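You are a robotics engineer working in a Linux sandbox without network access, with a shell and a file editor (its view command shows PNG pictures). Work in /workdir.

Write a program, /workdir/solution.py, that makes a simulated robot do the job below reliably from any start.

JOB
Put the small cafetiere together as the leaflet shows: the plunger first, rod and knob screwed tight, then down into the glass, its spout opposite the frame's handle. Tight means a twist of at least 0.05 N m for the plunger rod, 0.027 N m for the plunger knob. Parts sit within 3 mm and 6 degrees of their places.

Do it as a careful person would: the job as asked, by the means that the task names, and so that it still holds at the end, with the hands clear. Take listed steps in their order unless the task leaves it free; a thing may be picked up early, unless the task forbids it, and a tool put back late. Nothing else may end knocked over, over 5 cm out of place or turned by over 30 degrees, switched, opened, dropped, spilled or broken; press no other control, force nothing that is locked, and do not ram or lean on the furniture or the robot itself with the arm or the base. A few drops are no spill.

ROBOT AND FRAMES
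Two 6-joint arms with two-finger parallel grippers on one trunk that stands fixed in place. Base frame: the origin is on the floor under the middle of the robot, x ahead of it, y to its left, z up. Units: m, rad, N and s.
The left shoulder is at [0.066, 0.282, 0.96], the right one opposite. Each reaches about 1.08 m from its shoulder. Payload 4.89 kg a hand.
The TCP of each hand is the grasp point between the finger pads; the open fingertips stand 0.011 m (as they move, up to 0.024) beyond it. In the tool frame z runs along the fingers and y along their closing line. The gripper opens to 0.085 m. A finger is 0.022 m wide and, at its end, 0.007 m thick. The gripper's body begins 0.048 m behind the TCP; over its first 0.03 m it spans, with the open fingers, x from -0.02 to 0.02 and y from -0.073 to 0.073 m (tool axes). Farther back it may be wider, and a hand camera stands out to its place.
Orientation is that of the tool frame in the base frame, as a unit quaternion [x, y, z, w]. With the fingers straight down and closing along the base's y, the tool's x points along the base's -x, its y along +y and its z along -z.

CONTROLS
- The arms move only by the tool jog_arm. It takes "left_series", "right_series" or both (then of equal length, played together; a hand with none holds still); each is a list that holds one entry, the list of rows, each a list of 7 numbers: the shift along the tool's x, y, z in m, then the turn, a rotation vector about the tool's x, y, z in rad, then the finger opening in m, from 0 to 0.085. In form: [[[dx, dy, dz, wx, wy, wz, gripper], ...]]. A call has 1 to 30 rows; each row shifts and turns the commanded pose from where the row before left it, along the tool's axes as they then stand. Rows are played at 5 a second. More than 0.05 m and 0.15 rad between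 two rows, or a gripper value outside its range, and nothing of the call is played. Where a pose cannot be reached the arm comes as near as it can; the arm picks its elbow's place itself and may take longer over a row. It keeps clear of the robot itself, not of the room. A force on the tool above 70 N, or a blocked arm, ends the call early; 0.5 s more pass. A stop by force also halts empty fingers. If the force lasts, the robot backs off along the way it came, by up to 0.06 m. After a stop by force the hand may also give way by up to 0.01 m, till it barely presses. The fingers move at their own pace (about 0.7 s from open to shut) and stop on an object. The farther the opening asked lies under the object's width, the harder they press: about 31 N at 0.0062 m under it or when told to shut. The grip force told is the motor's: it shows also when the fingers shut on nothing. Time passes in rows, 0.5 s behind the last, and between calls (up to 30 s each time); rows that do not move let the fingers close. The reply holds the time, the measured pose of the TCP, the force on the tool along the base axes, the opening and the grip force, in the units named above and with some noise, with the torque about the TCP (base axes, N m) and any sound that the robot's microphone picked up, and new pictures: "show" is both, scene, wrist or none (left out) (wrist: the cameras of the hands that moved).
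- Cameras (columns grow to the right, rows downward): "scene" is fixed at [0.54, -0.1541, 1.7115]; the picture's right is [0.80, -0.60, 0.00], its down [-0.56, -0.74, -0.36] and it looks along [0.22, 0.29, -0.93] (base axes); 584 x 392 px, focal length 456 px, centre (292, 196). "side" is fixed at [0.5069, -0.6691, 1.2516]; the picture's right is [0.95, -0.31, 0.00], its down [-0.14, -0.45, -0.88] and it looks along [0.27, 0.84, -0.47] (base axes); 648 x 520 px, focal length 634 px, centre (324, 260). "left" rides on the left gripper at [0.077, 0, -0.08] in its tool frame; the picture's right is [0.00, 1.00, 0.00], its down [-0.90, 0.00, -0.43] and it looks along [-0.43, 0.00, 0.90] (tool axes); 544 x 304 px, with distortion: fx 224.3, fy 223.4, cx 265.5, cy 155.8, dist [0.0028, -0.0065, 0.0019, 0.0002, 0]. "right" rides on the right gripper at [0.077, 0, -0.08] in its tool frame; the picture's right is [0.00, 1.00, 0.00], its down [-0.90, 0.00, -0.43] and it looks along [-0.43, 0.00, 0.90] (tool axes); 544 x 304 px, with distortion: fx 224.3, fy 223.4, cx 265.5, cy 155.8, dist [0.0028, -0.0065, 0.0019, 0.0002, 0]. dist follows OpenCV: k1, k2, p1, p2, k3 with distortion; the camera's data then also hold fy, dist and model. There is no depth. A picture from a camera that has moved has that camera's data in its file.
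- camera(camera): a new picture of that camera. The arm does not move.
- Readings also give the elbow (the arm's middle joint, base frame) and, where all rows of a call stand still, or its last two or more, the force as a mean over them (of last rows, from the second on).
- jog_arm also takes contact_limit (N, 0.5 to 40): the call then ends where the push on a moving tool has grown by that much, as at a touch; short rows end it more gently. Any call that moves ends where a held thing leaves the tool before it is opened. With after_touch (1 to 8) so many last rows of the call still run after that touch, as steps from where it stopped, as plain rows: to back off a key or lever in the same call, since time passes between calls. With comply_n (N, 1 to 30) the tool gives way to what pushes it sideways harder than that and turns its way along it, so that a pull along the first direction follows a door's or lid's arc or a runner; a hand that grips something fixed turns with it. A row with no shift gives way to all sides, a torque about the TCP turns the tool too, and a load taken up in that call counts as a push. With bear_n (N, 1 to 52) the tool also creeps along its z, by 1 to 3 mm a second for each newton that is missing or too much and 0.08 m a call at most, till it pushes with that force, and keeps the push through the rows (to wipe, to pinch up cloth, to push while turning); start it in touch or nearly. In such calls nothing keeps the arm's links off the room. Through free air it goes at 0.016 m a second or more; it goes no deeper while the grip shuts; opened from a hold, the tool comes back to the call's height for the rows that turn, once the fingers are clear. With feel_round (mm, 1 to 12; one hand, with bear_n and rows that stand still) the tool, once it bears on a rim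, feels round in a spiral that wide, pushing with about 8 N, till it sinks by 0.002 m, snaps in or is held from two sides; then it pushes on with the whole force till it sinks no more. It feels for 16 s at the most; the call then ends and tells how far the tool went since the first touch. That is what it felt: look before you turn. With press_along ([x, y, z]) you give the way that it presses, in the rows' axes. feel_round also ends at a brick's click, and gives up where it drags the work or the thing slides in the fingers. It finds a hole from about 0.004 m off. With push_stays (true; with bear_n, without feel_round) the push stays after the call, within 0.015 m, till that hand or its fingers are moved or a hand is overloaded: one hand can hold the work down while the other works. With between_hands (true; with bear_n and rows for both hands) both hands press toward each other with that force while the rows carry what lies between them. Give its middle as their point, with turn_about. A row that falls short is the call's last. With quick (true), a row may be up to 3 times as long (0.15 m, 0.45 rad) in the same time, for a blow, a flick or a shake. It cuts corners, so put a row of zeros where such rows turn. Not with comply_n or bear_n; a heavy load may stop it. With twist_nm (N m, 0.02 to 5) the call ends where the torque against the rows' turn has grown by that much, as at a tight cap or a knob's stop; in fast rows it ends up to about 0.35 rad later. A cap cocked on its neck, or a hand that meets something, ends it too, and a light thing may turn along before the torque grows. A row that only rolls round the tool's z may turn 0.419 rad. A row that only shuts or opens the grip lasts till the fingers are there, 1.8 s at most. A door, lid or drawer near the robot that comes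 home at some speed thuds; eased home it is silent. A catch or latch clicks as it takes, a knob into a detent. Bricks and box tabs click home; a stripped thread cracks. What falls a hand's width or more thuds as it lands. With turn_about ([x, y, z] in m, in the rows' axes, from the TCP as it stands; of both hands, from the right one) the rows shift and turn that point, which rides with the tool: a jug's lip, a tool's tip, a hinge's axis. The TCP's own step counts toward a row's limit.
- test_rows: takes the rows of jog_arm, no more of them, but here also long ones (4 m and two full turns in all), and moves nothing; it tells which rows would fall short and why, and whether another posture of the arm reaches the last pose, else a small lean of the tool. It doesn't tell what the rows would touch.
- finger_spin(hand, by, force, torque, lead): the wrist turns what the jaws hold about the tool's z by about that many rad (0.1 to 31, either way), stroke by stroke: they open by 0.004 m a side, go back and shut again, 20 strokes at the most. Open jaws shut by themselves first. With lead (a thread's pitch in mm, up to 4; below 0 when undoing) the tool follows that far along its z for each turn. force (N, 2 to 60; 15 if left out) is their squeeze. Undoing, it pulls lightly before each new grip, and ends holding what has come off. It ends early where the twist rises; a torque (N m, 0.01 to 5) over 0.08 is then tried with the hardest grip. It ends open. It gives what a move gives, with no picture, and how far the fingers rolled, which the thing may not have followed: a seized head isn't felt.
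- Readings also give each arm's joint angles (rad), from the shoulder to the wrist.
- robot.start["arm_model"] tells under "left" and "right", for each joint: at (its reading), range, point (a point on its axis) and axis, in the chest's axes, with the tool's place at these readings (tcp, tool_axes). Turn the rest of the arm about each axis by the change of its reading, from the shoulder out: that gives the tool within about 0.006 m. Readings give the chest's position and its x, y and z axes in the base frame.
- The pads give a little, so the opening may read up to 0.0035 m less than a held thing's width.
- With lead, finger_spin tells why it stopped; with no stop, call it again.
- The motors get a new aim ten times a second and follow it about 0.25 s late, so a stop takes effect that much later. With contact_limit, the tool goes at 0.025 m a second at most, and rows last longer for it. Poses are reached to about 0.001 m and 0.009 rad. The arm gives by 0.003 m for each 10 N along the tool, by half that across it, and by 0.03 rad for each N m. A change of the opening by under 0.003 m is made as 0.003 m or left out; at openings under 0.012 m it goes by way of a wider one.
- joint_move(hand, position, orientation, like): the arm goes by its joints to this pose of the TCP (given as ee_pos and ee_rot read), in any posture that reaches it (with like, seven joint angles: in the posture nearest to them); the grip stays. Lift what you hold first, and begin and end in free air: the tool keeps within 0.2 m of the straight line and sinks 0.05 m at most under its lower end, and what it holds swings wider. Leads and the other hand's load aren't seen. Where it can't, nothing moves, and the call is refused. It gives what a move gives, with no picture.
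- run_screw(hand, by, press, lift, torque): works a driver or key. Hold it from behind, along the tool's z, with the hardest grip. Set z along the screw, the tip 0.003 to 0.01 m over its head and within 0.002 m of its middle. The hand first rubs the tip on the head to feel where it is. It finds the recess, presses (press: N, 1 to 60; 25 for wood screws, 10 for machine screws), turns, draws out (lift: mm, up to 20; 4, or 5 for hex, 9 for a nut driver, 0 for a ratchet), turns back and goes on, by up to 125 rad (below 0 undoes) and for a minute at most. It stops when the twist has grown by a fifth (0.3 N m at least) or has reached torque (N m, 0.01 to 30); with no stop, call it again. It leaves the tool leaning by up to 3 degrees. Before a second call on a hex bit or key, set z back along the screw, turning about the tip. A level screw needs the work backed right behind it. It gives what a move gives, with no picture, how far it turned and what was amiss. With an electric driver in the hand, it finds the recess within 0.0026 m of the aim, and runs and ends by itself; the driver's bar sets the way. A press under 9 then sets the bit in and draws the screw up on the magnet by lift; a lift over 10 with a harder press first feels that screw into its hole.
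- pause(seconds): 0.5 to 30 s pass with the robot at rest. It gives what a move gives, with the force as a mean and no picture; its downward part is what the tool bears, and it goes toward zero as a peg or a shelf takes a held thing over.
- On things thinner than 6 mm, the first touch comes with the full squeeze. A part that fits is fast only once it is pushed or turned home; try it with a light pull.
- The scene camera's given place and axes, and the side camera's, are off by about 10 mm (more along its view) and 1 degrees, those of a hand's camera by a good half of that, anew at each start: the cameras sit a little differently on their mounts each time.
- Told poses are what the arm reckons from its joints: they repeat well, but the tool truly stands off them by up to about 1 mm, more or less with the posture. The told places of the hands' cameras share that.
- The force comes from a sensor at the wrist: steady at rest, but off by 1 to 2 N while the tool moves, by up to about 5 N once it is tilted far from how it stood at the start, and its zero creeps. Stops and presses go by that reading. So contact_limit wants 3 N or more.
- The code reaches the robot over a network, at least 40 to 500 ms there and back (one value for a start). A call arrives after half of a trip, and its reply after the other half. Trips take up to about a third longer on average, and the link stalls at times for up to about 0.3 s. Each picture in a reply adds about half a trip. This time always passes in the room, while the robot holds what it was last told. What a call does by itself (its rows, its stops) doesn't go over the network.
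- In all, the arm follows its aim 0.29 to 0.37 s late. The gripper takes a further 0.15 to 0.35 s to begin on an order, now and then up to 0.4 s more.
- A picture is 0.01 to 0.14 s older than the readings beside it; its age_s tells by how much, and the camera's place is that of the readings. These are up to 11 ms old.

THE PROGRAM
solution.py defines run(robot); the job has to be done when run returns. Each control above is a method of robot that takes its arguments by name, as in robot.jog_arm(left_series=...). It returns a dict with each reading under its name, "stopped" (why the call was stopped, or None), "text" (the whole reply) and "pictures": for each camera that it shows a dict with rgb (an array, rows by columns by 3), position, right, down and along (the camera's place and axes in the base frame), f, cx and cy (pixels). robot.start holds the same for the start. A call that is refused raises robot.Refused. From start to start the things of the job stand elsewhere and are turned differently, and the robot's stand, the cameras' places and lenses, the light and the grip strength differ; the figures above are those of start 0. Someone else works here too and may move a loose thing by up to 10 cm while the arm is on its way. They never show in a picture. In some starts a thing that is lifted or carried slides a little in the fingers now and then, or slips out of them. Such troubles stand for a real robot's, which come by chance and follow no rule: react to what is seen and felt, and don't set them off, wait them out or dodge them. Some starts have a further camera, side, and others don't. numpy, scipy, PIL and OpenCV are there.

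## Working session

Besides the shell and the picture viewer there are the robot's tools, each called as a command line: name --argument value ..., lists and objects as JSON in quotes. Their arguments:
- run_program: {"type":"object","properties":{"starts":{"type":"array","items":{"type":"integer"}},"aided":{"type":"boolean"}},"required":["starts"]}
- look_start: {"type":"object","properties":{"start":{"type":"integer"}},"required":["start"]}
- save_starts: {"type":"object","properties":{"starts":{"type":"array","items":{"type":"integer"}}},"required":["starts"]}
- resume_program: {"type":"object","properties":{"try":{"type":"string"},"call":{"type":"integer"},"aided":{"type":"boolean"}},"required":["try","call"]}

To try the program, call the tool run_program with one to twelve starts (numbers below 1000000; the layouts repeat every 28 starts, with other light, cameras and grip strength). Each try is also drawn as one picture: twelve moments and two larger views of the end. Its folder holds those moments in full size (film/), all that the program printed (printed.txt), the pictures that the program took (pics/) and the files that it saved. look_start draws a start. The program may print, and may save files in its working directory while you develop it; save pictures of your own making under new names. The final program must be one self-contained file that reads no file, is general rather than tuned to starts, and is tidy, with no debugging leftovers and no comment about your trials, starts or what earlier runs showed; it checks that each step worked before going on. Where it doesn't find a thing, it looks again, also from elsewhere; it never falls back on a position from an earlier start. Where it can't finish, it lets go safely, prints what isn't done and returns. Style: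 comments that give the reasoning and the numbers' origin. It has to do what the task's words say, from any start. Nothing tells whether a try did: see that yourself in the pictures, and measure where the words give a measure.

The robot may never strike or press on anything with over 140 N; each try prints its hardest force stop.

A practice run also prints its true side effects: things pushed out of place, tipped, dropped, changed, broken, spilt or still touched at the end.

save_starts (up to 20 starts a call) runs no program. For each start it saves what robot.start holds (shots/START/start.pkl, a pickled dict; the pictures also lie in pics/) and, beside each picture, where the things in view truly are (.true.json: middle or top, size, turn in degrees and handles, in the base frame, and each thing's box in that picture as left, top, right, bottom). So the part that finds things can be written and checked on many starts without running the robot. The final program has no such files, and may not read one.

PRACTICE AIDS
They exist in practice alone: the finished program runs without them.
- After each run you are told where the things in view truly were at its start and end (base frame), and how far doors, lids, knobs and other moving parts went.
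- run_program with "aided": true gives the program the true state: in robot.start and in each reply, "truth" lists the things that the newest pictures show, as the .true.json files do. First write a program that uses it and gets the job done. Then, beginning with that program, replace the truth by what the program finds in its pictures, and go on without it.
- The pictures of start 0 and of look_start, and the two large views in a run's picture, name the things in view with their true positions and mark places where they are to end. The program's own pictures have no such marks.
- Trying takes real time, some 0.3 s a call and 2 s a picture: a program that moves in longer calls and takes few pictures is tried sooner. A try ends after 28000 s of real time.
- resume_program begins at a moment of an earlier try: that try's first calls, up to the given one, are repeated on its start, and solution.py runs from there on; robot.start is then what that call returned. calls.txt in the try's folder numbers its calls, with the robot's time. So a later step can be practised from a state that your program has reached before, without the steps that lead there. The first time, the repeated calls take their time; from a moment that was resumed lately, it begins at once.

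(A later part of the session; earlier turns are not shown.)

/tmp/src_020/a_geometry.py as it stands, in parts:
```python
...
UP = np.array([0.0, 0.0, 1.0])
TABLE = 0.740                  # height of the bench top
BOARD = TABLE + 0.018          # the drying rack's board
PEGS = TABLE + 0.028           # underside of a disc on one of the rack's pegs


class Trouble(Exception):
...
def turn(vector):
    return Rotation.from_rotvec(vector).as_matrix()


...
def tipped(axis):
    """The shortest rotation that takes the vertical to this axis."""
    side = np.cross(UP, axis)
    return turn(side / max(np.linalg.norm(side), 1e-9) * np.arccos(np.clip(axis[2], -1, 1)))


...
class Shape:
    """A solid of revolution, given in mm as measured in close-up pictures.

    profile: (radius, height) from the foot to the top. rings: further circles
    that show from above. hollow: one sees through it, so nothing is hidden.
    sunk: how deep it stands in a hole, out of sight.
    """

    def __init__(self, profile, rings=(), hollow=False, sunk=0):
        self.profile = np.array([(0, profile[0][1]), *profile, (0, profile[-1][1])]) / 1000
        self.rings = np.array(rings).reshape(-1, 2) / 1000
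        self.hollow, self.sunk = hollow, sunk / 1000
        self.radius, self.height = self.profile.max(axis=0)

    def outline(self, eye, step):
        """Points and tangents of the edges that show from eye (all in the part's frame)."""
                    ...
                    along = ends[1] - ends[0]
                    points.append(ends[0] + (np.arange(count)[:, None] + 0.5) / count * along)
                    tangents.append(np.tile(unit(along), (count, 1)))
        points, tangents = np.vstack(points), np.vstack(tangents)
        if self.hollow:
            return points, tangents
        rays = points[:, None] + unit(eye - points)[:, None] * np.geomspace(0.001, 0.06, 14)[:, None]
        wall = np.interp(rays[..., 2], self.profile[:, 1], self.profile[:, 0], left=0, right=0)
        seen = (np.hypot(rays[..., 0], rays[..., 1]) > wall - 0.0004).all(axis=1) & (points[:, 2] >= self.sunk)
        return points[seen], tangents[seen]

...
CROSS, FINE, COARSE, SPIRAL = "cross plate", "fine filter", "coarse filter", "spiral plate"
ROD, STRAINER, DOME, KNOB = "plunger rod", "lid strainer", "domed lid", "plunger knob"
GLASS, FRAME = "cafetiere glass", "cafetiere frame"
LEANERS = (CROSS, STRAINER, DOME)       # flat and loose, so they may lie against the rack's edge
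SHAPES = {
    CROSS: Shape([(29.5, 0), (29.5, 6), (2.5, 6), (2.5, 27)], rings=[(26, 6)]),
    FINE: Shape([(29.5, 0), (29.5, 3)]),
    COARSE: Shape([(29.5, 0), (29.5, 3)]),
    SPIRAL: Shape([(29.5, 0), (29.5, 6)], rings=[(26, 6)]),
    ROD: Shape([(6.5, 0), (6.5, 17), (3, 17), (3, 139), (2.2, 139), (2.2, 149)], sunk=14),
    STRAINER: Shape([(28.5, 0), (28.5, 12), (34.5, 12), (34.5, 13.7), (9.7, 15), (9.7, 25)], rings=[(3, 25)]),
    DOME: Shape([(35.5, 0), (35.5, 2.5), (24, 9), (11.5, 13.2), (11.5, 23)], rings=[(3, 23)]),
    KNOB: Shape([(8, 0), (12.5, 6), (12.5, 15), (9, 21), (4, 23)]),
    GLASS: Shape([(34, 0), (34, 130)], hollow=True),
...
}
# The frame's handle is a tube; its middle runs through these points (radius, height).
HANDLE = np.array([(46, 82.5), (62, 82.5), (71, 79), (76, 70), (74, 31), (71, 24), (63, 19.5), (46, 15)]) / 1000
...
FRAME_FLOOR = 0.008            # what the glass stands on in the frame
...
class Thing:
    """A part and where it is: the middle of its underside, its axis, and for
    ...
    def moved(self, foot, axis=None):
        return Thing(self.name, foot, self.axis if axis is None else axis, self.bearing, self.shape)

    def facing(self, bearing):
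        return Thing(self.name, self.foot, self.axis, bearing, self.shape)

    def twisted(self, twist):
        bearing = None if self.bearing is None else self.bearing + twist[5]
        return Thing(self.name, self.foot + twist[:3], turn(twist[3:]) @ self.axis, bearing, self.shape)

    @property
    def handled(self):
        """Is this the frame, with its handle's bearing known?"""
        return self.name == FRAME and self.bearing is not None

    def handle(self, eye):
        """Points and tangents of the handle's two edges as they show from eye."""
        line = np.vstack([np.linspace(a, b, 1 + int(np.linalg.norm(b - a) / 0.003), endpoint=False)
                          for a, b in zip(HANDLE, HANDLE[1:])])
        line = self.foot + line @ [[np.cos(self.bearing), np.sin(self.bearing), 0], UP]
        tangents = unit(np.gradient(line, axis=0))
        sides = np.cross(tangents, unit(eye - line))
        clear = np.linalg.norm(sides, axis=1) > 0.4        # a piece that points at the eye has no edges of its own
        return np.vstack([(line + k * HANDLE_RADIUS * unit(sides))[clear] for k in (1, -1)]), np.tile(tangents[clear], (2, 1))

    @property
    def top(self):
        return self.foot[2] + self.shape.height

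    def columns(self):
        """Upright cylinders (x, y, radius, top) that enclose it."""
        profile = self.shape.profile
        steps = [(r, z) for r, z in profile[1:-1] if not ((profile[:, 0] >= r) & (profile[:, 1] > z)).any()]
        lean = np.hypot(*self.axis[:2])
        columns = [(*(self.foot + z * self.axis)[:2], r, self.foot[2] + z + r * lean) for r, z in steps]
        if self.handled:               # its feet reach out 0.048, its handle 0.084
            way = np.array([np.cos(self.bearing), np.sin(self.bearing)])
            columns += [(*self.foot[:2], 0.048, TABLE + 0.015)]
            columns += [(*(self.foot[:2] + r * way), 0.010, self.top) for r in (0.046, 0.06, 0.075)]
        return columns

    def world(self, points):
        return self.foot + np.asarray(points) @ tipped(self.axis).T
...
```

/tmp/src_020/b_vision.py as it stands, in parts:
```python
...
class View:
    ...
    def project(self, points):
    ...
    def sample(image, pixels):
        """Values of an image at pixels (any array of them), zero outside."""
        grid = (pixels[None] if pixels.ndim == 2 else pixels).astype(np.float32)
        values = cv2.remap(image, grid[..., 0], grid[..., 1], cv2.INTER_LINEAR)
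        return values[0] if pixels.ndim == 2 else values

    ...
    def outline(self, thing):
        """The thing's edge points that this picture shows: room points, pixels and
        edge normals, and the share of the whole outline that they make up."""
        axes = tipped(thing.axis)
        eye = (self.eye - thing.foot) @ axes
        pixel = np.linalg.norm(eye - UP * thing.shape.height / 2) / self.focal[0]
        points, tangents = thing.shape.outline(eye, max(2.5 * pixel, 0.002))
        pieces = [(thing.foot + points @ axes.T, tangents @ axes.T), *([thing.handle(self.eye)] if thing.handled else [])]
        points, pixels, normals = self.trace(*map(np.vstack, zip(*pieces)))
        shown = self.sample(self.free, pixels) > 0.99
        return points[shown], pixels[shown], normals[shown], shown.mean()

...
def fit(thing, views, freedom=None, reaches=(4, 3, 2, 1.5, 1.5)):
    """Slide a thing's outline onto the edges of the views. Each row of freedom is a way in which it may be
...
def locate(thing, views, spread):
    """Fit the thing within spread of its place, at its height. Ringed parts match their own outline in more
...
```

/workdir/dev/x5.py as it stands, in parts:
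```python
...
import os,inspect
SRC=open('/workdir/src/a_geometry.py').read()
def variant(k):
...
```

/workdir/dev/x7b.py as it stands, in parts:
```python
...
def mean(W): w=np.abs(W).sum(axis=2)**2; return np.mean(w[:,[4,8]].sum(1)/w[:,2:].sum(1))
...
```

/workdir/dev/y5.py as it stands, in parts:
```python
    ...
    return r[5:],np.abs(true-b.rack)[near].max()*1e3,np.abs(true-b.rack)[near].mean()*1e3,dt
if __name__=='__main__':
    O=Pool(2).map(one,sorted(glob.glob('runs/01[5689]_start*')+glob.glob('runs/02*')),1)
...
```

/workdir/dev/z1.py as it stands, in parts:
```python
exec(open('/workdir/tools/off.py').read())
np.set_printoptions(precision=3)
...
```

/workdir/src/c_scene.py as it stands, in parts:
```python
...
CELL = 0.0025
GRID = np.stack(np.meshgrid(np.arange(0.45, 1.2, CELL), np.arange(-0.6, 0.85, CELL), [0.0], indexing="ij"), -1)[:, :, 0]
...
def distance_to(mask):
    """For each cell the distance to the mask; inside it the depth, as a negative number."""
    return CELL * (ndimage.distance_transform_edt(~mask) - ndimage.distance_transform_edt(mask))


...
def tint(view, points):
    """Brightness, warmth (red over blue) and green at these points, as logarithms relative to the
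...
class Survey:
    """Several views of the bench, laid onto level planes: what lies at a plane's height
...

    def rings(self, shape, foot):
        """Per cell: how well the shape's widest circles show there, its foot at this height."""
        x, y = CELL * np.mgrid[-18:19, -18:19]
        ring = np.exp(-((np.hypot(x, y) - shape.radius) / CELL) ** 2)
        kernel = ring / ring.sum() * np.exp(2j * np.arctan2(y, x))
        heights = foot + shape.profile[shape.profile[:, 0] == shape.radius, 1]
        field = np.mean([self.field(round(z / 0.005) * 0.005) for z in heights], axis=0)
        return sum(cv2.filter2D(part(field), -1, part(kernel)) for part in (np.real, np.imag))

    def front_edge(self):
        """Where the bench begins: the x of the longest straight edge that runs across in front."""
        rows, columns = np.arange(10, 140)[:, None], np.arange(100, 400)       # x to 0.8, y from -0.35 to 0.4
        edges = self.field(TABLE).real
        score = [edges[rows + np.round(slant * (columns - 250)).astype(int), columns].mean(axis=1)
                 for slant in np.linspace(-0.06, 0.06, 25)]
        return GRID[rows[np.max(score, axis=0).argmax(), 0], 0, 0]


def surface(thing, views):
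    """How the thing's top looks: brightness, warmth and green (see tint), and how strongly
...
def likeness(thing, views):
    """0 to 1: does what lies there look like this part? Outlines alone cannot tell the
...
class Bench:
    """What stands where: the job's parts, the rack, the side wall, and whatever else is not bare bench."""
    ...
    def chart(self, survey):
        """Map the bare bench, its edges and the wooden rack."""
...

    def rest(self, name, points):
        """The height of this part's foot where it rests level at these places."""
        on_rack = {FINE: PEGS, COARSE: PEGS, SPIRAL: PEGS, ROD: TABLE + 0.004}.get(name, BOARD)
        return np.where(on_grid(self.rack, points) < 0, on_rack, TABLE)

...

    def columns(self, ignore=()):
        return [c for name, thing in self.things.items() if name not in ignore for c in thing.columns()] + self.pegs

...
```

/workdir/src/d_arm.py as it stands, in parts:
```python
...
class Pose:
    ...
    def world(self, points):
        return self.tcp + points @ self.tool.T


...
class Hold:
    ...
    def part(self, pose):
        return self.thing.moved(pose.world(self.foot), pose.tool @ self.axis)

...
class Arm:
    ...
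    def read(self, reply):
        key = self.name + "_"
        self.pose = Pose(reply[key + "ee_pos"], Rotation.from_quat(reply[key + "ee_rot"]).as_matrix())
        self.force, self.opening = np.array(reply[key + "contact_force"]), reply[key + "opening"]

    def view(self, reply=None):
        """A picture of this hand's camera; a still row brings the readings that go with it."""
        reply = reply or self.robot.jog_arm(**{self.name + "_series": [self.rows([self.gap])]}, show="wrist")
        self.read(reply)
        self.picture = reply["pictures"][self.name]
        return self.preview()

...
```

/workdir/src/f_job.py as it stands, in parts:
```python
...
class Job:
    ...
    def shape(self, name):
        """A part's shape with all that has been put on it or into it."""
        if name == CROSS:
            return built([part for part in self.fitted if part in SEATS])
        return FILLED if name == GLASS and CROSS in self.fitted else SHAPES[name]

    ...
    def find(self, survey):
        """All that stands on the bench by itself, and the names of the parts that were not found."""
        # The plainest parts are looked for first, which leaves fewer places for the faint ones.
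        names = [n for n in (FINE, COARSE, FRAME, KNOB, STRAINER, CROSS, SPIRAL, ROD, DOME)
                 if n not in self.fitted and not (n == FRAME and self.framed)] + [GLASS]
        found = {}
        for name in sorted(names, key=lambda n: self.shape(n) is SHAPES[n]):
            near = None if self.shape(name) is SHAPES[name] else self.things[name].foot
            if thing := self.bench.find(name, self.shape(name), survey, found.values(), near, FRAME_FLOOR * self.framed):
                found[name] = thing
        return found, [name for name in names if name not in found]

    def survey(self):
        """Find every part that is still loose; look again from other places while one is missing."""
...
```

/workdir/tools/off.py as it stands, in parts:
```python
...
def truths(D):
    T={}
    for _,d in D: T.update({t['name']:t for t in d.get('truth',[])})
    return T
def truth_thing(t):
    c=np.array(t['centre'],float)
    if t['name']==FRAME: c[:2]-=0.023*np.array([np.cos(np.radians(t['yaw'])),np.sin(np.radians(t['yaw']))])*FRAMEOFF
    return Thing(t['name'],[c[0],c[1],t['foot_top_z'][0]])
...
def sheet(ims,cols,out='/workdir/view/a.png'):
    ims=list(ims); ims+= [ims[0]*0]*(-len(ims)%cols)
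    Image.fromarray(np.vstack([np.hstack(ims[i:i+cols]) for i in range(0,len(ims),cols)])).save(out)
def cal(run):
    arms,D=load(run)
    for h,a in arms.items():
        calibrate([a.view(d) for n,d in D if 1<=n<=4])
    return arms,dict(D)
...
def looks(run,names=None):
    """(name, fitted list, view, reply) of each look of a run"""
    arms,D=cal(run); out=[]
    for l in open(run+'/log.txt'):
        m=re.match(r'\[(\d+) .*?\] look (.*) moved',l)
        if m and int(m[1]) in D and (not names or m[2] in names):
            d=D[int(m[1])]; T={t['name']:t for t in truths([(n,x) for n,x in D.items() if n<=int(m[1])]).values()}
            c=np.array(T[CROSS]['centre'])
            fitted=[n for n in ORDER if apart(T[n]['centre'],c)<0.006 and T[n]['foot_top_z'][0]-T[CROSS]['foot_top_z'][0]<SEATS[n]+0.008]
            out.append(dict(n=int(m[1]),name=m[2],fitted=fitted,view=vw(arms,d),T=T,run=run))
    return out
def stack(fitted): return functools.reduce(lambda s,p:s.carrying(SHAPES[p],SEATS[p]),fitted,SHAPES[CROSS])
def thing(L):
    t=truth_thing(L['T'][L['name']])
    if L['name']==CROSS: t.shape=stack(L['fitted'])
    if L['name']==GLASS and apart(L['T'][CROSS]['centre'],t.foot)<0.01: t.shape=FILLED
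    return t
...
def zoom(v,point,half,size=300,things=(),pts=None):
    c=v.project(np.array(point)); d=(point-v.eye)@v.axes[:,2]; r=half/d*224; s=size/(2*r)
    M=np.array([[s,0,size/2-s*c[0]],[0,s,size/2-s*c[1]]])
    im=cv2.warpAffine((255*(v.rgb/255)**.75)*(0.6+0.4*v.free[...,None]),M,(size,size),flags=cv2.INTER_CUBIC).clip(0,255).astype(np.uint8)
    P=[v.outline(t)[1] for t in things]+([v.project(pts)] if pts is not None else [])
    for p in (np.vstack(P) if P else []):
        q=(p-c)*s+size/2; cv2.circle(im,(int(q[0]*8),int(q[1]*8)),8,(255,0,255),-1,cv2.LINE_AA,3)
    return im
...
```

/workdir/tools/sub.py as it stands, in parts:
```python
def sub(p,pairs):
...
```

```bash
cd /workdir; cat > dev/z2.py <<'E'
exec(open('/workdir/tools/off.py').read())
R21=sorted(glob.glob('runs/021_start*'))
def tours(r):
    arms,D=cal(r); out=[]
    for l in open(r+'/log.txt'):
        m=re.match(r'\[(\d+) .*?\] TOUR',l)
        if m:
            n=int(m[1]); ns=[k for k in range(n-3,n+1)]
            out.append((n,[arms[h].view(D[k]) for h in arms for k in ns],truths([(k,d) for k,d in D.items() if k<=n])))
    return arms,D,out
if __name__=='__main__':
    arms,D,o=tours(R21[0]); print(o[0][2][ROD], o[2][2][CROSS])
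    for r in R21: print(r[-3:],*[re.sub(r'.*TOUR|plunger |lid |plate |filter |0\.','',l).strip() for l in open(r+'/log.txt') if 'TOUR' in l])
E
python dev/z2.py
```

```text
{'name': 'plunger rod', 'centre': [0.816, -0.269, 0.755], 'size': [0.013, 0.013, 0.149], 'yaw': 126.0, 'tilt': 100, 'foot_top_z': [0.734, 0.775]} {'name': 'cross plate', 'centre': [0.764, -0.106, 0.77], 'size': [0.059, 0.059, 0.027], 'yaw': -94.0, 'tilt': 143, 'foot_top_z': [0.737, 0.802]}
114 | rod [816, -269, 755] tilt 100 | domed [902, -121, 752] tilt 0 | knob [758, 075, 751] tilt 0 | fine [726, -053, 776] tilt 4 | strainer [924, 0, 752] tilt 0 | spiral [733, -032, 771] tilt 0 | cross [764, -106, 77] tilt 143
115 | rod [798, -052, 763] tilt 92 | domed [906, -125, 752] tilt 0 | knob [836, 334, 751] tilt 0 | fine [733, -059, 771] tilt 23 | strainer [668, -091, 752] tilt 0 | spiral [737, 057, 756] tilt 26 | cross [833, 138, 753] tilt 0
118 | rod [836, -077, 832] tilt 0 | domed [822, -192, 752] tilt 0 | knob [638, 341, 751] tilt 0 | fine [718, 012, 768] tilt 18 | strainer [887, 143, 752] tilt 0 | spiral [761, 094, 761] tilt 0 | cross [676, 156, 753] tilt 0
119 | rod [801, -194, 832] tilt 0 | domed [699, -155, 754] tilt 165 | knob [312, 123, 012] tilt 148 | fine [808, -094, 77] tilt 22 | strainer [651, -016, 752] tilt 0 | spiral [792, -002, 754] tilt 22 | cross [76, 121, 753] tilt 0
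120 | rod [823, -181, 832] tilt 0 | domed [927, 068, 752] tilt 0 | knob [923, -05, 012] tilt 180 | fine [723, -087, 769] tilt 19 | strainer [657, 166, 752] tilt 0 | spiral [684, -045, 753] tilt 20 | cross [742, 343, 753] tilt 0
122 | rod [83, -192, 832] tilt 0 | domed [806, -264, 762] tilt 19 | knob [905, 345, 752] tilt 89 | fine [804, 017, 753] tilt 23 | strainer [951, 145, 752] tilt 0 | spiral [789, 054, 746] tilt 0 | cross [935, 233, 753] tilt 0
123 | rod [823, -216, 832] tilt 0 | domed [667, 024, 752] tilt 0 | knob [675, 089, 752] tilt 89 | fine [744, -106, 773] tilt 7 | strainer [889, 111, 752] tilt 0 | spiral [751, -059, 771] tilt 0 | cross [913, -017, 753] tilt 0
124 | rod [951, -256, 832] tilt 0 | domed [958, -014, 752] tilt 0 | knob [688, -038, 752] tilt 180 | fine [864, -17, 769] tilt 20 | strainer [696, -124, 752] tilt 0 | spiral [875, -126, 776] tilt 31 | cross [745, 184, 753] tilt 0
127 | rod [84, -178, 832] tilt 0 | domed [702, -053, 756] tilt 141 | knob [789, 267, 751] tilt 0 | fine [738, -111, 753] tilt 23 | strainer [973, 001, 752] tilt 0 | spiral [737, -027, 754] tilt 23 | cross [749, 085, 753] tilt 0
131 | rod [873, -286, 832] tilt 0 | domed [71, -062, 752] tilt 0 | knob [699, 076, 751] tilt 0 | fine [804, -193, 773] tilt 7 | strainer [967, -071, 752] tilt 0 | spiral [793, -146, 777] tilt 32 | cross [697, -183, 753] tilt 0
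```

```bash
cd /workdir; cp -r src /tmp/src_pre_lies; cat tools/sub.py; cat > /tmp/p1.py <<'E'
exec(open('/workdir/tools/sub.py').read())
sub('/workdir/src/a_geometry.py',[
("PEGS = TABLE + 0.028           # underside of a disc on one of the rack's pegs\n",
 "PEGS = TABLE + 0.028           # underside of a disc on one of the rack's pegs\nHOLE = TABLE + 0.004           # foot of the rod in its hole in the board\n"),
("    sunk: how deep it stands in a hole, out of sight.\n",""),
("hollow=False, sunk=0):","hollow=False):"),
("        self.hollow, self.sunk = hollow, sunk / 1000\n","        self.hollow = hollow\n"),
(" & (points[:, 2] >= self.sunk)",""),
(", (2.2, 149)], sunk=14)",", (2.2, 149)])"),
("LEANERS = (CROSS, STRAINER, DOME)       # flat and loose, so they may lie against the rack's edge\n",""),
("# The frame's handle is a tube;",
"""# The tilts at which a loose part may come to lie: leaning on the rack or a peg, on its side, upside down.
LEANING = (0.2, 0.38, 0.55)
TILTS = {FINE: LEANING, COARSE: LEANING, SPIRAL: LEANING, CROSS: (*LEANING, 2.5), ROD: (1.4, 1.5, 1.6, 1.7, 1.8),
         STRAINER: (*LEANING, 2.45, 2.8, 3.13), DOME: (*LEANING, 2.45, 2.8, 3.13), KNOB: (0.9, 1.57, 2.1, 2.7, 3.13)}
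# The frame's handle is a tube;"""),
(("    @property\n    def top(self):","        if self.handled:               # its feet"),
'''    @property
    def lean(self):
        """The sine of its tilt."""
        return np.hypot(*self.axis[:2])

    @property
    def toppled(self):
        return self.axis[2] < 0.75

    @property
    def top(self):
        return self.foot[2] + (self.shape.profile @ (self.lean, self.axis[2])).max()

    @property
    def bottom(self):
        return self.foot[2] + (self.shape.profile @ (-self.lean, self.axis[2])).min()

    def columns(self):
        """Upright cylinders (x, y, radius, top) that enclose it."""
        profile = self.shape.profile
        steps = [(r, z) for r, z in profile[1:-1] if not ((profile[:, 0] >= r) & (profile[:, 1] > z)).any()]
        if self.toppled:
            steps = [*profile[1:-1], *((np.interp(z, *profile.T[::-1]), z) for z in np.arange(0.01, self.shape.height, 0.01))]
        columns = [(*(self.foot + z * self.axis)[:2], r, self.foot[2] + z * self.axis[2] + r * self.lean) for r, z in steps]
'''),
])
sub('/workdir/src/b_vision.py',[
("        shown = self.sample(self.free, pixels) > 0.99\n        return points[shown]",
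 "        hidden_under = BOARD if thing.name == ROD and thing.foot[2] == HOLE else 0\n        shown = (self.sample(self.free, pixels) > 0.99) & (points[:, 2] >= hidden_under)\n        return points[shown]"),
])
E
python /tmp/p1.py; grep -n "def columns" -A 14 src/a_geometry.py
```

```text
def sub(p,pairs):
    s=open(p).read()
    for a,b in pairs:
        if isinstance(a,tuple):
            i=s.index(a[0]); j=s.index(a[1],i) if a[1] else len(s); s=s[:i]+b+s[j:]
        else:
            assert s.count(a)==1,(p,a,s.count(a)); s=s.replace(a,b)
    open(p,'w').write(s)
222:    def columns(self):
223-        """Upright cylinders (x, y, radius, top) that enclose it."""
224-        profile = self.shape.profile
225-        steps = [(r, z) for r, z in profile[1:-1] if not ((profile[:, 0] >= r) & (profile[:, 1] > z)).any()]
226-        if self.toppled:
227-            steps = [*profile[1:-1], *((np.interp(z, *profile.T[::-1]), z) for z in np.arange(0.01, self.shape.height, 0.01))]
228-        columns = [(*(self.foot + z * self.axis)[:2], r, self.foot[2] + z * self.axis[2] + r * self.lean) for r, z in steps]
229-        if self.handled:               # its feet reach out 0.048, its handle 0.084
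230-            way = np.array([np.cos(self.bearing), np.sin(self.bearing)])
231-            columns += [(*self.foot[:2], 0.048, TABLE + 0.015)]
232-            columns += [(*(self.foot[:2] + r * way), 0.010, self.top) for r in (0.046, 0.06, 0.075)]
233-        return columns
234-
235-    def world(self, points):
236-        return self.foot + np.asarray(points) @ tipped(self.axis).T
```

```bash
cd /workdir; cat > /tmp/p2.py <<'E'
exec(open('/workdir/tools/sub.py').read())
sub('/workdir/src/a_geometry.py',[
(("# The tilts at which","# The frame's handle is a tube"),
"""# The tilts at which a loose part may come to lie: level, leaning on the rack or a peg, on its side, upside down.
LEANING = (0, 0.2, 0.38, 0.55)
TILTS = {FINE: LEANING, COARSE: LEANING, SPIRAL: LEANING, CROSS: (*LEANING, 2.5), ROD: (0, 1.45, 1.6, 1.75),
         STRAINER: (*LEANING, 2.45, 2.8, 3.13), DOME: (*LEANING, 2.45, 2.8, 3.13), KNOB: (0, 0.9, 1.57, 2.1, 2.7, 3.13)}
"""),
])
sub('/workdir/src/b_vision.py',[("thing.foot[2] == HOLE else 0","np.isclose(thing.foot[2], HOLE) else 0")])
sub('/workdir/src/c_scene.py',[
(("    def rings(self, shape, foot):","    def front_edge"),
'''    def match(self, thing):
        """Per cell: how well the thing's outline, as seen from above, shows with its foot there."""
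        axes = tipped(thing.axis)
        points, tangents = (a @ axes.T for a in thing.shape.outline(UP @ axes, CELL))
        cells, layers = np.round(points[:, :2] / CELL).astype(int), np.round((thing.foot[2] + points[:, 2]) / 0.005)
        normals, reach, score = -np.exp(2j * np.arctan2(tangents[:, 1], tangents[:, 0])), np.abs(cells).max(), 0
        for layer in np.unique(layers):
            kernel = np.zeros((2 * reach + 1,) * 2, np.complex64)
            np.add.at(kernel, tuple(cells[layers == layer].T + reach), normals[layers == layer])
            score += sum(cv2.filter2D(part(self.field(0.005 * layer)), -1, part(kernel)) for part in (np.real, np.imag))
        return cv2.GaussianBlur(score, (0, 0), 0.6) / len(points)

'''),
(("    def rest(self, name, points):","    def columns(self, ignore"),
'''    def usual_lies(self, name, shape, lift):
        """How a part stands on the bench and on the rack, each with the cells where it may."""
        on_rack = {FINE: PEGS, COARSE: PEGS, SPIRAL: PEGS, ROD: HOLE}.get(name, BOARD)
        yield Thing(name, UP * (on_rack + lift), shape=shape), self.rack < 0
        if name != ROD:
            yield Thing(name, UP * (TABLE + lift), shape=shape), self.rack >= 0

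    def odd_lies(self, name):
        """The same for a part that leans or has fallen; from one bearing to the next its outline moves by 8 mm."""
        size = max(SHAPES[name].radius, SHAPES[name].height / 2)
        for tilt in TILTS[name]:
            reach = size * (tilt > 0) + SHAPES[name].height * np.sin(tilt)
            for bearing in np.linspace(0, 2 * np.pi, 1 + int(2 * np.pi * np.sin(tilt) * size / 0.008), endpoint=False):
                thing = Thing(name, 0 * UP, turn(UP * bearing) @ (np.sin(tilt), 0, np.cos(tilt)))
                for ground, cells in ((TABLE, self.rack > -reach), (BOARD, self.rack < reach), (PEGS, self.rack < 0)):
                    yield thing.moved(UP * (ground - thing.bottom)), cells

    def likeliest(self, lies, survey, allowed):
        """Fit a part at the eight places where one of these lies shows best. Gives the best merit and fit."""
        things, score, which = [], np.zeros(allowed.shape), np.zeros(allowed.shape, int)
        for thing, cells in lies:
            own = survey.match(thing) * (cells & allowed)
            score, which = np.maximum(score, own), np.where(own > score, len(things), which)
            things.append(thing)
        peaks = np.argwhere((score == ndimage.maximum_filter(score, 13)) & (score > 0.02))
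        fits = [locate(things[which[cell]].moved(things[which[cell]].foot + GRID[cell]), survey.views, 0.006)
                for cell in sorted(map(tuple, peaks), key=lambda cell: -score[cell])[:8]]
        return max(((t.support * likeness(t, survey.views), t) for t in fits), key=lambda pair: pair[0], default=(0, None))

    def find(self, name, shape, survey, others, near=None, lift=0.0, fallen=False):
        """The part as it lies, or None. near is where it was last seen, lift how far over the bench it stands."""
        # Parts lie on the rack or amid bare bench, which rules out the leaflets' drawings of them.
        allowed = (self.rack < 0) | ((distance_to(self.bare) < 0.05) & (GRID[..., 0] > self.front))
        if near is not None:
            allowed &= np.hypot(*(GRID - near).T[:2]).T < 0.15
        for other in others:
            allowed &= np.hypot(*(GRID - other.foot).T[:2]).T > max(other.shape.radius, shape.radius)
        merit, thing = self.likeliest(self.usual_lies(name, shape, lift), survey, allowed)
        if (fallen or merit < 0.4) and name in TILTS and shape is SHAPES[name]:
            odd_merit, odd = self.likeliest(self.odd_lies(name), survey, allowed)
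            if odd_merit > merit + 0.03:       # with more freedom, a fit gets a little better anyway
                merit, thing = odd_merit - 0.03, odd
        return thing if merit > 0.2 else None

'''),
])
sub('/workdir/src/f_job.py',[
("            if thing := self.bench.find(name, self.shape(name), survey, found.values(), near, FRAME_FLOOR * self.framed):\n",
 "            lift = FRAME_FLOOR * self.framed\n            if thing := self.bench.find(name, self.shape(name), survey, found.values(), near, lift, name == self.unsure):\n"),
])
E
python /tmp/p2.py; grep -n "\.rest(\|\.place(\|LEANERS\|\.rings(" src/*.py
cat > dev/z3.py <<'E'
exec(open('/workdir/dev/z2.py').read().split("if __name__")[0])
from multiprocessing import Pool
GROUPS=([ROD, DOME, KNOB], [FINE, STRAINER], [SPIRAL, CROSS])
def one(r):
    arms,D,o=tours(r); res=[]
    for (n,V,T),g in zip(o,GROUPS):
        S=Survey(V); B=Bench(); B.chart(S); out=[]
        for name in g:
            if T[name]['centre'][2]<.5: continue
            t0=time.time()
            others=[Thing(k,T[k]['centre']) for k in SHAPES if k!=name and k not in (ROD,FRAME,GLASS)]
            c=B.find(name,SHAPES[name],S,others,fallen=True)
            if c is None: out.append(f'{name[:9]}{name[10:11]} NONE/{T[name]["tilt"]}'); continue
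            e=(c.foot+c.axis*c.shape.height/2-T[name]['centre'])*1e3; tilt=np.degrees(np.arccos(min(1,c.axis[2])))
            bad=np.linalg.norm(e)>3.5 or abs(tilt-T[name]['tilt'])>4
            out.append(f'{"!!" if bad else ""}{name[:9]}{name[10:11]} '+(f'e{e.round()}' if bad else '')+f' {tilt:.0f}/{T[name]["tilt"]} s{c.support:.2f} l{likeness(c,V):.1f} {time.time()-t0:.0f}s')
        res+=out
    print(r[-3:],' | '.join(res),flush=True)
if __name__=='__main__': Pool(2).map(one,[f'runs/021_start{a}' for a in sys.argv[1:]] or R21,1)
E
OMP_NUM_THREADS=1 python dev/z3.py
```

```text
114 !!plunger rd e[ 198. -333.   -8.] 89/100 s0.43 l1.0 54s | domed lid  0/0 s0.62 l1.0 24s | plunger ko  0/0 s0.74 l1.0 5s | !!fine filtr e[ -1.  -6. -19.] 32/4 s0.30 l1.0 10s | lid straie  0/0 s0.54 l1.0 23s | spiral plt  0/0 s0.60 l1.0 10s | cross plae NONE/143
115 !!plunger rd e[ 213. -488.  -13.] 88/92 s0.51 l1.0 56s | domed lid  0/0 s0.52 l1.0 25s | plunger ko  0/0 s0.61 l0.9 5s | fine filtr  23/23 s0.71 l0.9 10s | lid straie  0/0 s0.45 l1.0 24s | spiral plt NONE/26 | cross plae  0/0 s0.51 l1.0 14s
119 !!plunger rd e[ 213. -347.  -85.] 88/0 s0.51 l1.0 55s | domed lid  165/165 s0.72 l1.0 24s | fine filtr  22/22 s0.61 l1.0 10s | lid straie  0/0 s0.54 l1.0 23s | spiral plt  22/22 s0.58 l0.8 10s | cross plae  0/0 s0.51 l1.0 15s
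118 !!plunger rd e[ 179. -416.  -84.] 89/0 s0.52 l1.0 52s | domed lid  0/0 s0.52 l1.0 25s | plunger ko  0/0 s0.63 l1.0 6s | fine filtr  21/18 s0.51 l0.9 10s | lid straie  0/0 s0.32 l1.0 25s | spiral plt  0/0 s0.42 l1.0 10s | cross plae  0/0 s0.39 l1.0 15s
120 !!plunger rd e[  0.   0. -13.] 0/0 s0.44 l1.0 53s | domed lid  0/0 s0.53 l1.0 25s | fine filtr  21/19 s0.61 l1.0 10s | lid straie  0/0 s0.52 l1.0 22s | spiral plt NONE/20 | cross plae  0/0 s0.55 l1.0 12s
122 !!plunger rd e[214. 588. -86.] 89/0 s0.36 l1.0 52s | domed lid  20/19 s0.45 l1.0 23s | !!plunger ko e[ 2.  0. -1.] 0/89 s0.65 l1.0 5s | fine filtr  23/23 s0.63 l1.0 10s | lid straie  0/0 s0.49 l1.0 23s | spiral plt  0/0 s0.50 l1.0 9s | cross plae  0/0 s0.51 l1.0 13s
123 !!plunger rd e[  0.  -0. -13.] 0/0 s0.40 l1.0 44s | domed lid  0/0 s0.57 l1.0 20s | !!plunger ko e[  45. -533.    4.] 50/89 s0.66 l1.0 5s | fine filtr  9/7 s0.60 l1.0 8s | lid straie  0/0 s0.34 l1.0 20s | spiral plt  0/0 s0.39 l1.0 8s | cross plae  0/0 s0.42 l1.0 13s
124 !!plunger rd e[ -1.   1. -13.] 0/0 s0.36 l1.0 47s | domed lid  0/0 s0.58 l1.0 21s | !!plunger ko e[-2.  0. -1.] 0/180 s0.64 l1.0 5s | fine filtr  21/20 s0.45 l0.9 9s | lid straie  0/0 s0.46 l1.0 21s | !!spiral plt e[273.  41. -27.] 9/31 s0.24 l1.0 8s | cross plae  0/0 s0.51 l1.0 12s
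Still running in the background as job /tmp/bash_jobs.1000/3f2361b1cb80 (pid 8394).
```

```bash
cd /workdir; sleep 100; cat /tmp/bash_jobs.1000/3f2361b1cb80/stdout | tail -2; cat > dev/z4.py <<'E'
exec(open('/workdir/dev/z2.py').read().split("if __name__")[0])
cases=[(114,0,ROD),(115,0,ROD),(120,0,ROD),(122,0,KNOB),(123,0,KNOB),(124,0,KNOB),(118,0,KNOB),(114,1,FINE),(115,2,SPIRAL),(120,2,SPIRAL),(124,2,SPIRAL),(114,2,CROSS)]
ims=[]
for s,k,name in cases:
    arms,D,o=tours(f'runs/021_start{s}'); n,V,T=o[k]; c=np.array(T[name]['centre'])
    V=[v for v in V if v.sample(v.free,v.project(c[None]))[0]>.9]; V.sort(key=lambda v:np.linalg.norm(v.eye-c))
    for v in (V[0],V[min(2,len(V)-1)]): ims.append(zoom(v,c,{ROD:.1,KNOB:.025}.get(name,.055),220))
sheet(ims,6)
E
python dev/z4.py
```

```text
127 !!plunger rd e[ -0.  -1. -13.] 0/0 s0.33 l1.0 48s | domed lid  141/141 s0.42 l1.0 21s | plunger ko  0/0 s0.69 l1.0 5s | fine filtr  21/23 s0.50 l1.0 8s | lid straie  0/0 s0.44 l1.0 20s | spiral plt NONE/23 | cross plae  0/0 s0.50 l1.0 13s
131 !!plunger rd e[  0.  -1. -13.] 0/0 s0.42 l1.0 46s | domed lid  0/0 s0.55 l1.0 20s | !!plunger ko e[ 1. -0. -1.] 55/0 s0.70 l1.0 5s | !!fine filtr e[ 0. -0. -4.] 0/7 s0.42 l1.0 9s | lid straie  0/0 s0.43 l1.0 21s | !!spiral plt e[ -1.   3. -10.] 12/32 s0.25 l0.9 9s | cross plae  0/0 s0.60 l1.0 12s
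```

View /workdir/view/a.png

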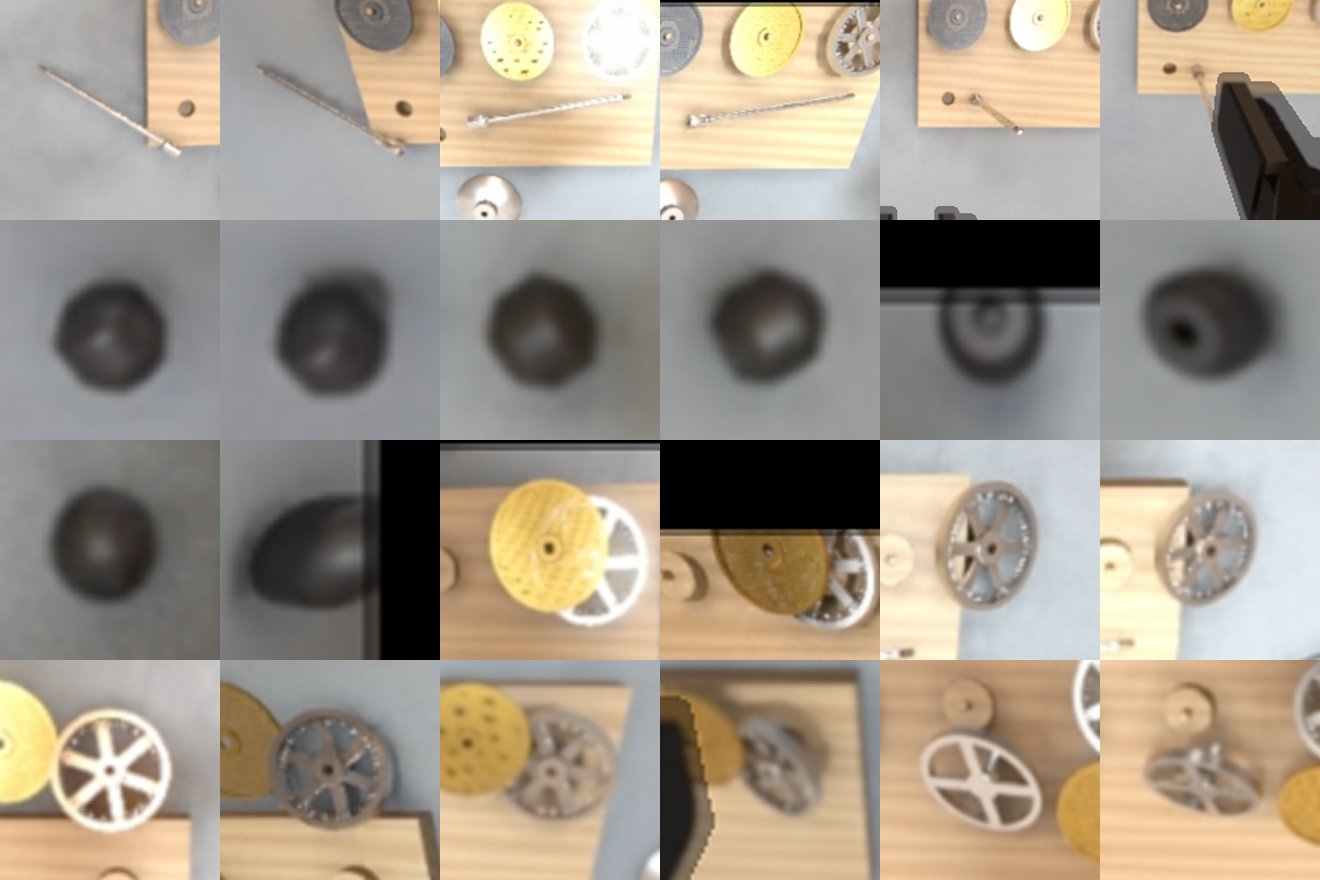

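```bash
cd /workdir; cat > /tmp/p3.py <<'E'
exec(open('/workdir/tools/sub.py').read())
sub('/workdir/src/c_scene.py',[
('''        """Per cell: how well the thing's outline, as seen from above, shows with its foot there."""
        axes = tipped(thing.axis)
        points, tangents = (a @ axes.T for a in thing.shape.outline(UP @ axes, CELL))
        cells, layers = np.round(points[:, :2] / CELL).astype(int), np.round((thing.foot[2] + points[:, 2]) / 0.005)
''','''        """Per cell: how well the outline of a thing at the origin, as seen from above, shows if it is moved there."""
        axes = tipped(thing.axis)
        points, tangents = (a @ axes.T for a in thing.shape.outline(UP @ axes, CELL))
        cells, layers = np.round((thing.foot + points)[:, :2] / CELL).astype(int), np.round((thing.foot + points)[:, 2] / 0.005)
'''),
(("    def odd_lies(self, name):","    def columns(self, ignore"),
'''    def odd_lies(self, name, tilt):
        """The same for a part that has fallen or leans; from one bearing to the next its outline moves by 8 mm."""
        shape = SHAPES[name]
        size = max(shape.radius, shape.height / 2) * (tilt > 0)
        grounds = [(TABLE, self.rack > -size), (BOARD, self.rack < size), (PEGS, self.rack < 0)][:2 + (name in DISCS)]
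        for bearing in np.linspace(0, 2 * np.pi, 1 + int(2 * np.pi * np.sin(tilt) * size / 0.008), endpoint=False):
            axis = turn(UP * bearing) @ (np.sin(tilt), 0, np.cos(tilt))
            thing = Thing(name, -axis * shape.height / 2, axis)
            for ground, cells in grounds:
                yield thing.moved(thing.foot + UP * (ground - thing.bottom)), cells

    @staticmethod
    def likeliest(lies, survey, allowed, count):
        """Fit a part at so many of the places where one of these lies shows best. Gives merits and fits."""
        things, score, which = [], np.zeros(allowed.shape), np.zeros(allowed.shape, int)
        for thing, cells in lies:
            own = survey.match(thing) * (cells & allowed)
            score, which = np.maximum(score, own), np.where(own > score, len(things), which)
            things.append(thing)
        peaks = np.argwhere((score == ndimage.maximum_filter(score, 13)) & (score > 0.02))
        for cell in sorted(map(tuple, peaks), key=lambda cell: -score[cell])[:count]:
            thing = locate(things[which[cell]].moved(things[which[cell]].foot + GRID[cell]), survey.views, 0.006)
            yield thing.support * likeness(thing, survey.views), thing

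    def find(self, name, shape, survey, others, near=None, lift=0.0, carried=False):
        """The part as it lies, or None. near is where it was last seen, lift how far over the bench it stands.
        Odd lies are tried if it does not show clearly in its usual one; it is taken for toppled only if it was carried."""
        # Parts lie on the rack or amid bare bench, which rules out the leaflets' drawings of them.
        amid = distance_to((self.rack < 0) | (distance_to(self.bare) < 0.05))
        allowed = (amid < 0) & (GRID[..., 0] > self.front)
        if near is not None:
            allowed &= np.hypot(*(GRID - near).T[:2]).T < 0.15
        for other in others:
            allowed &= np.hypot(*(GRID - other.foot).T[:2]).T > max(other.shape.radius, shape.radius) * (not carried)
        fits = [(0.2, None), *self.likeliest(self.usual_lies(name, shape, lift), survey, allowed, 8)]
        if shape is SHAPES[name] and (carried or max(merit for merit, _ in fits) < 0.4):
            for tilt in (tilt for tilt in TILTS.get(name, ()) if carried or tilt < 0.7):
                odd = self.likeliest(self.odd_lies(name, tilt), survey, allowed & (amid < -0.06), 4)
                fits += [(merit - 0.03, thing) for merit, thing in odd]      # more freedom alone gains that much
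        return max(fits, key=lambda pair: pair[0])[1]

'''),
("on_rack = {FINE: PEGS, COARSE: PEGS, SPIRAL: PEGS, ROD: HOLE}.get(name, BOARD)","on_rack = PEGS if name in DISCS else HOLE if name == ROD else BOARD"),
(" * (not carried)",""),
])
sub('/workdir/src/a_geometry.py',[
('GLASS, FRAME = "cafetiere glass", "cafetiere frame"\n','GLASS, FRAME = "cafetiere glass", "cafetiere frame"\nDISCS = (FINE, COARSE, SPIRAL)\n'),
("(9, 21), (4, 23)]),","(9, 21), (4, 23)], rings=[(2.5, 0)]),"),
("(11.5, 13.2), (11.5, 23)], rings=[(3, 23)]),","(11.5, 13.2), (11.5, 23)], rings=[(3, 23)]),"),
])
E
python /tmp/p3.py; sed -i 's/fallen=True/carried=True/' dev/z3.py
cat > dev/z5.py <<'E'
exec(open('/workdir/dev/z2.py').read().split("if __name__")[0])
def best(name,T,V):
    t=np.radians(min(T['tilt'],179.5)); F=[]
    for b in np.radians(np.arange(0,360,20) if name!=ROD else [T['yaw']+d for d in (0,90,180,270)]):
        ax=turn(UP*b)@(np.sin(t),0,np.cos(t)); F.append(fit(Thing(name,np.array(T['centre'])-ax*SHAPES[name].height/2,ax),V))
    return max(F,key=lambda f:f.support)
if __name__=='__main__':
  for s,k,name in [(114,0,ROD),(115,0,ROD),(120,0,ROD),(114,1,FINE),(115,2,SPIRAL),(120,2,SPIRAL),(127,2,SPIRAL),(124,2,SPIRAL),(131,2,SPIRAL),(114,2,CROSS)]:
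    arms,D,o=tours(f'runs/021_start{s}'); n,V,T=o[k]; c=best(name,T[name],V)
    print(s,name,round(c.support,2),((c.foot+c.axis*c.shape.height/2-T[name]['centre'])*1e3).round(),round(np.degrees(np.arccos(c.axis[2]))),T[name]['tilt'],round(likeness(c,V),2),np.array(surface(c,V)),round(np.degrees(np.arctan2(c.axis[1],c.axis[0]))),T[name]['yaw'])
E
OMP_NUM_THREADS=1 python dev/z5.py
```

```text
114 plunger rod 0.18 [-1. -0.  0.] 100 100 1.0 [-0.02 -0.01 -0.    0.06] 37 126.0
115 plunger rod 0.23 [ 0. -0. -1.] 92 92 1.0 [0.12 0.32 0.02 0.1 ] -83 7.0
120 plunger rod 0.49 [ 0. -0.  0.] 0 0 1.0 [-0.21  0.41  0.    0.16] 0 89.0
114 fine filter 0.65 [-1. -0.  0.] 4 4 0.99 [-0.04  1.06  0.27  0.29] -88 93.0
115 spiral plate 0.46 [-1. -1. -0.] 26 26 0.23 [-0.41  0.16 -0.01  0.13] 97 91.0
120 spiral plate 0.55 [ 1. -0. -0.] 20 20 0.06 [-0.52  0.17 -0.01  0.07] 179 71.0
127 spiral plate 0.29 [-0. -0. -0.] 23 23 0.19 [-0.45  0.19 -0.01  0.07] 179 104.0
124 spiral plate 0.3 [-1.  0.  1.] 31 31 0.97 [-0.41  0.45  0.01  0.12] -78 86.0
131 spiral plate 0.39 [ 0. -0. -0.] 32 32 0.79 [-0.41  0.31 -0.    0.07] -79 90.0
114 cross plate 0.5 [-1.  0. -1.] 143 143 0.41 [-0.24  0.34  0.01  0.26] 163 -94.0
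```

```bash
cd /workdir; cat > dev/z6.py <<'E'
exec(open('/workdir/dev/z5.py').read().split("if __name__=='__main__':\n  for s")[0])
ims=[]
for s,k,name in [(114,0,ROD),(115,0,ROD)]:
    arms,D,o=tours(f'runs/021_start{s}'); n,V,T=o[k]; c=best(name,T[name],V); p=np.array(T[name]['centre'])
    V=[v for v in V if v.outline(c)[3]>.6]
    print([round(fit(c,[v]).support,2) for v in V])
    for v in V[:3]: ims.append(zoom(v,p,.085,430,[c]))
sheet(ims,3)
E
OMP_NUM_THREADS=1 python dev/z6.py
```

```text
[0.29, 0.16, 0.06, 0.18]
[0.35, 0.22, 0.36, 0.36, 0.32, 0.25, 0.3]
```

View /workdir/view/a.png

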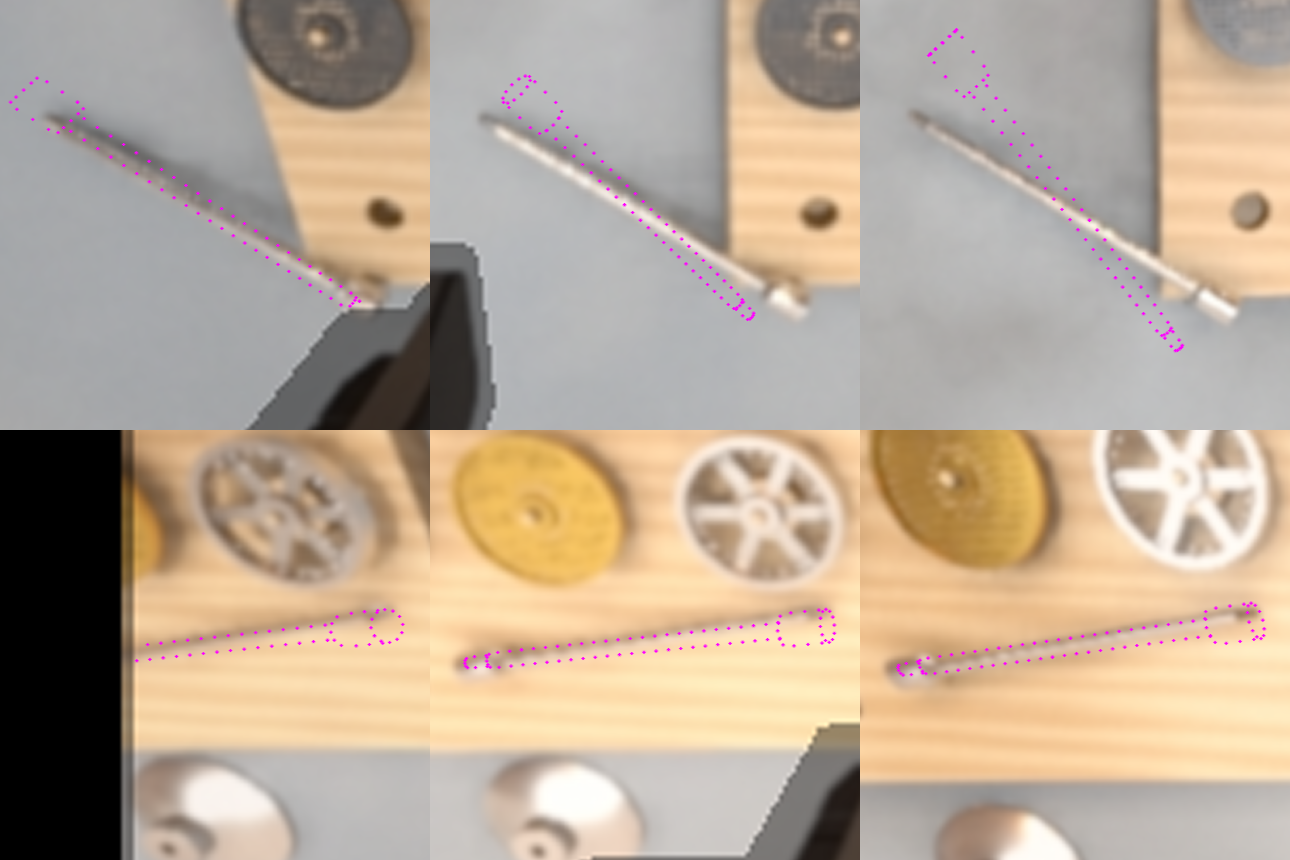

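```bash
cd /workdir; cat > dev/z7.py <<'E'
exec(open('/workdir/dev/z5.py').read().split("if __name__=='__main__':\n  for s")[0])
from multiprocessing import Pool
def waves(thing,views):
    shape, a = thing.shape, np.linspace(0, 2 * np.pi, 48, endpoint=False)
    r = shape.radius * np.linspace(0.4, 0.75, 4)[:, None]
    upper = shape.profile[len(shape.profile) - 1 - shape.profile[::-1, 0].argmax():][::-1]
    points = thing.world(np.stack([r * np.cos(a), r * np.sin(a), np.interp(r, *upper.T) + 0 * a], -1))
    power=0
    for view in views:
        colours = tint(view, points)
        if np.isfinite(colours).all():
            w = np.fft.rfft(colours.mean(axis=0), axis=0)[2:] ** 2
            power = power + w.sum(axis=1) / (np.abs(w).sum() + 1e-9)
    p=np.abs(power); return p[[4,10]].sum()/p.sum()
def one(r):
    arms,D=cal(r); V=[arms[h].view(D[n]) for h in arms for n in (1,2,3,4)]; T=truths([(n,D[n]) for n in range(5)])
    return [waves(fit(truth_thing(T[n]),V),V) for n in (SPIRAL,COARSE,FINE,CROSS,STRAINER,DOME)]
if __name__=='__main__':
  A=np.array(Pool(2).map(one,sorted(glob.glob('runs/02[01]_start*')+glob.glob('runs/019_start*'))))
  print(np.percentile(A,[0,5,50,95,100],axis=0))
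  for s,k,name in [(115,2,SPIRAL),(120,2,SPIRAL),(127,2,SPIRAL),(124,2,SPIRAL),(131,2,SPIRAL),(119,2,SPIRAL),(122,2,SPIRAL)]:
    arms,D,o=tours(f'runs/021_start{s}'); n,V,T=o[k]; c=best(name,T[name],V); print(s,round(waves(c,V),2))
E
OMP_NUM_THREADS=1 python dev/z7.py
```

```text
[[0.37 0.03 0.03 0.01 0.02 0.  ]
 [0.43 0.03 0.04 0.02 0.03 0.01]
 [0.63 0.08 0.08 0.04 0.09 0.03]
 [0.83 0.15 0.19 0.08 0.21 0.09]
 [0.83 0.25 0.23 0.08 0.27 0.18]]
115 0.21
120 0.67
127 0.56
124 0.04
131 0.33
119 0.63
122 0.23
```

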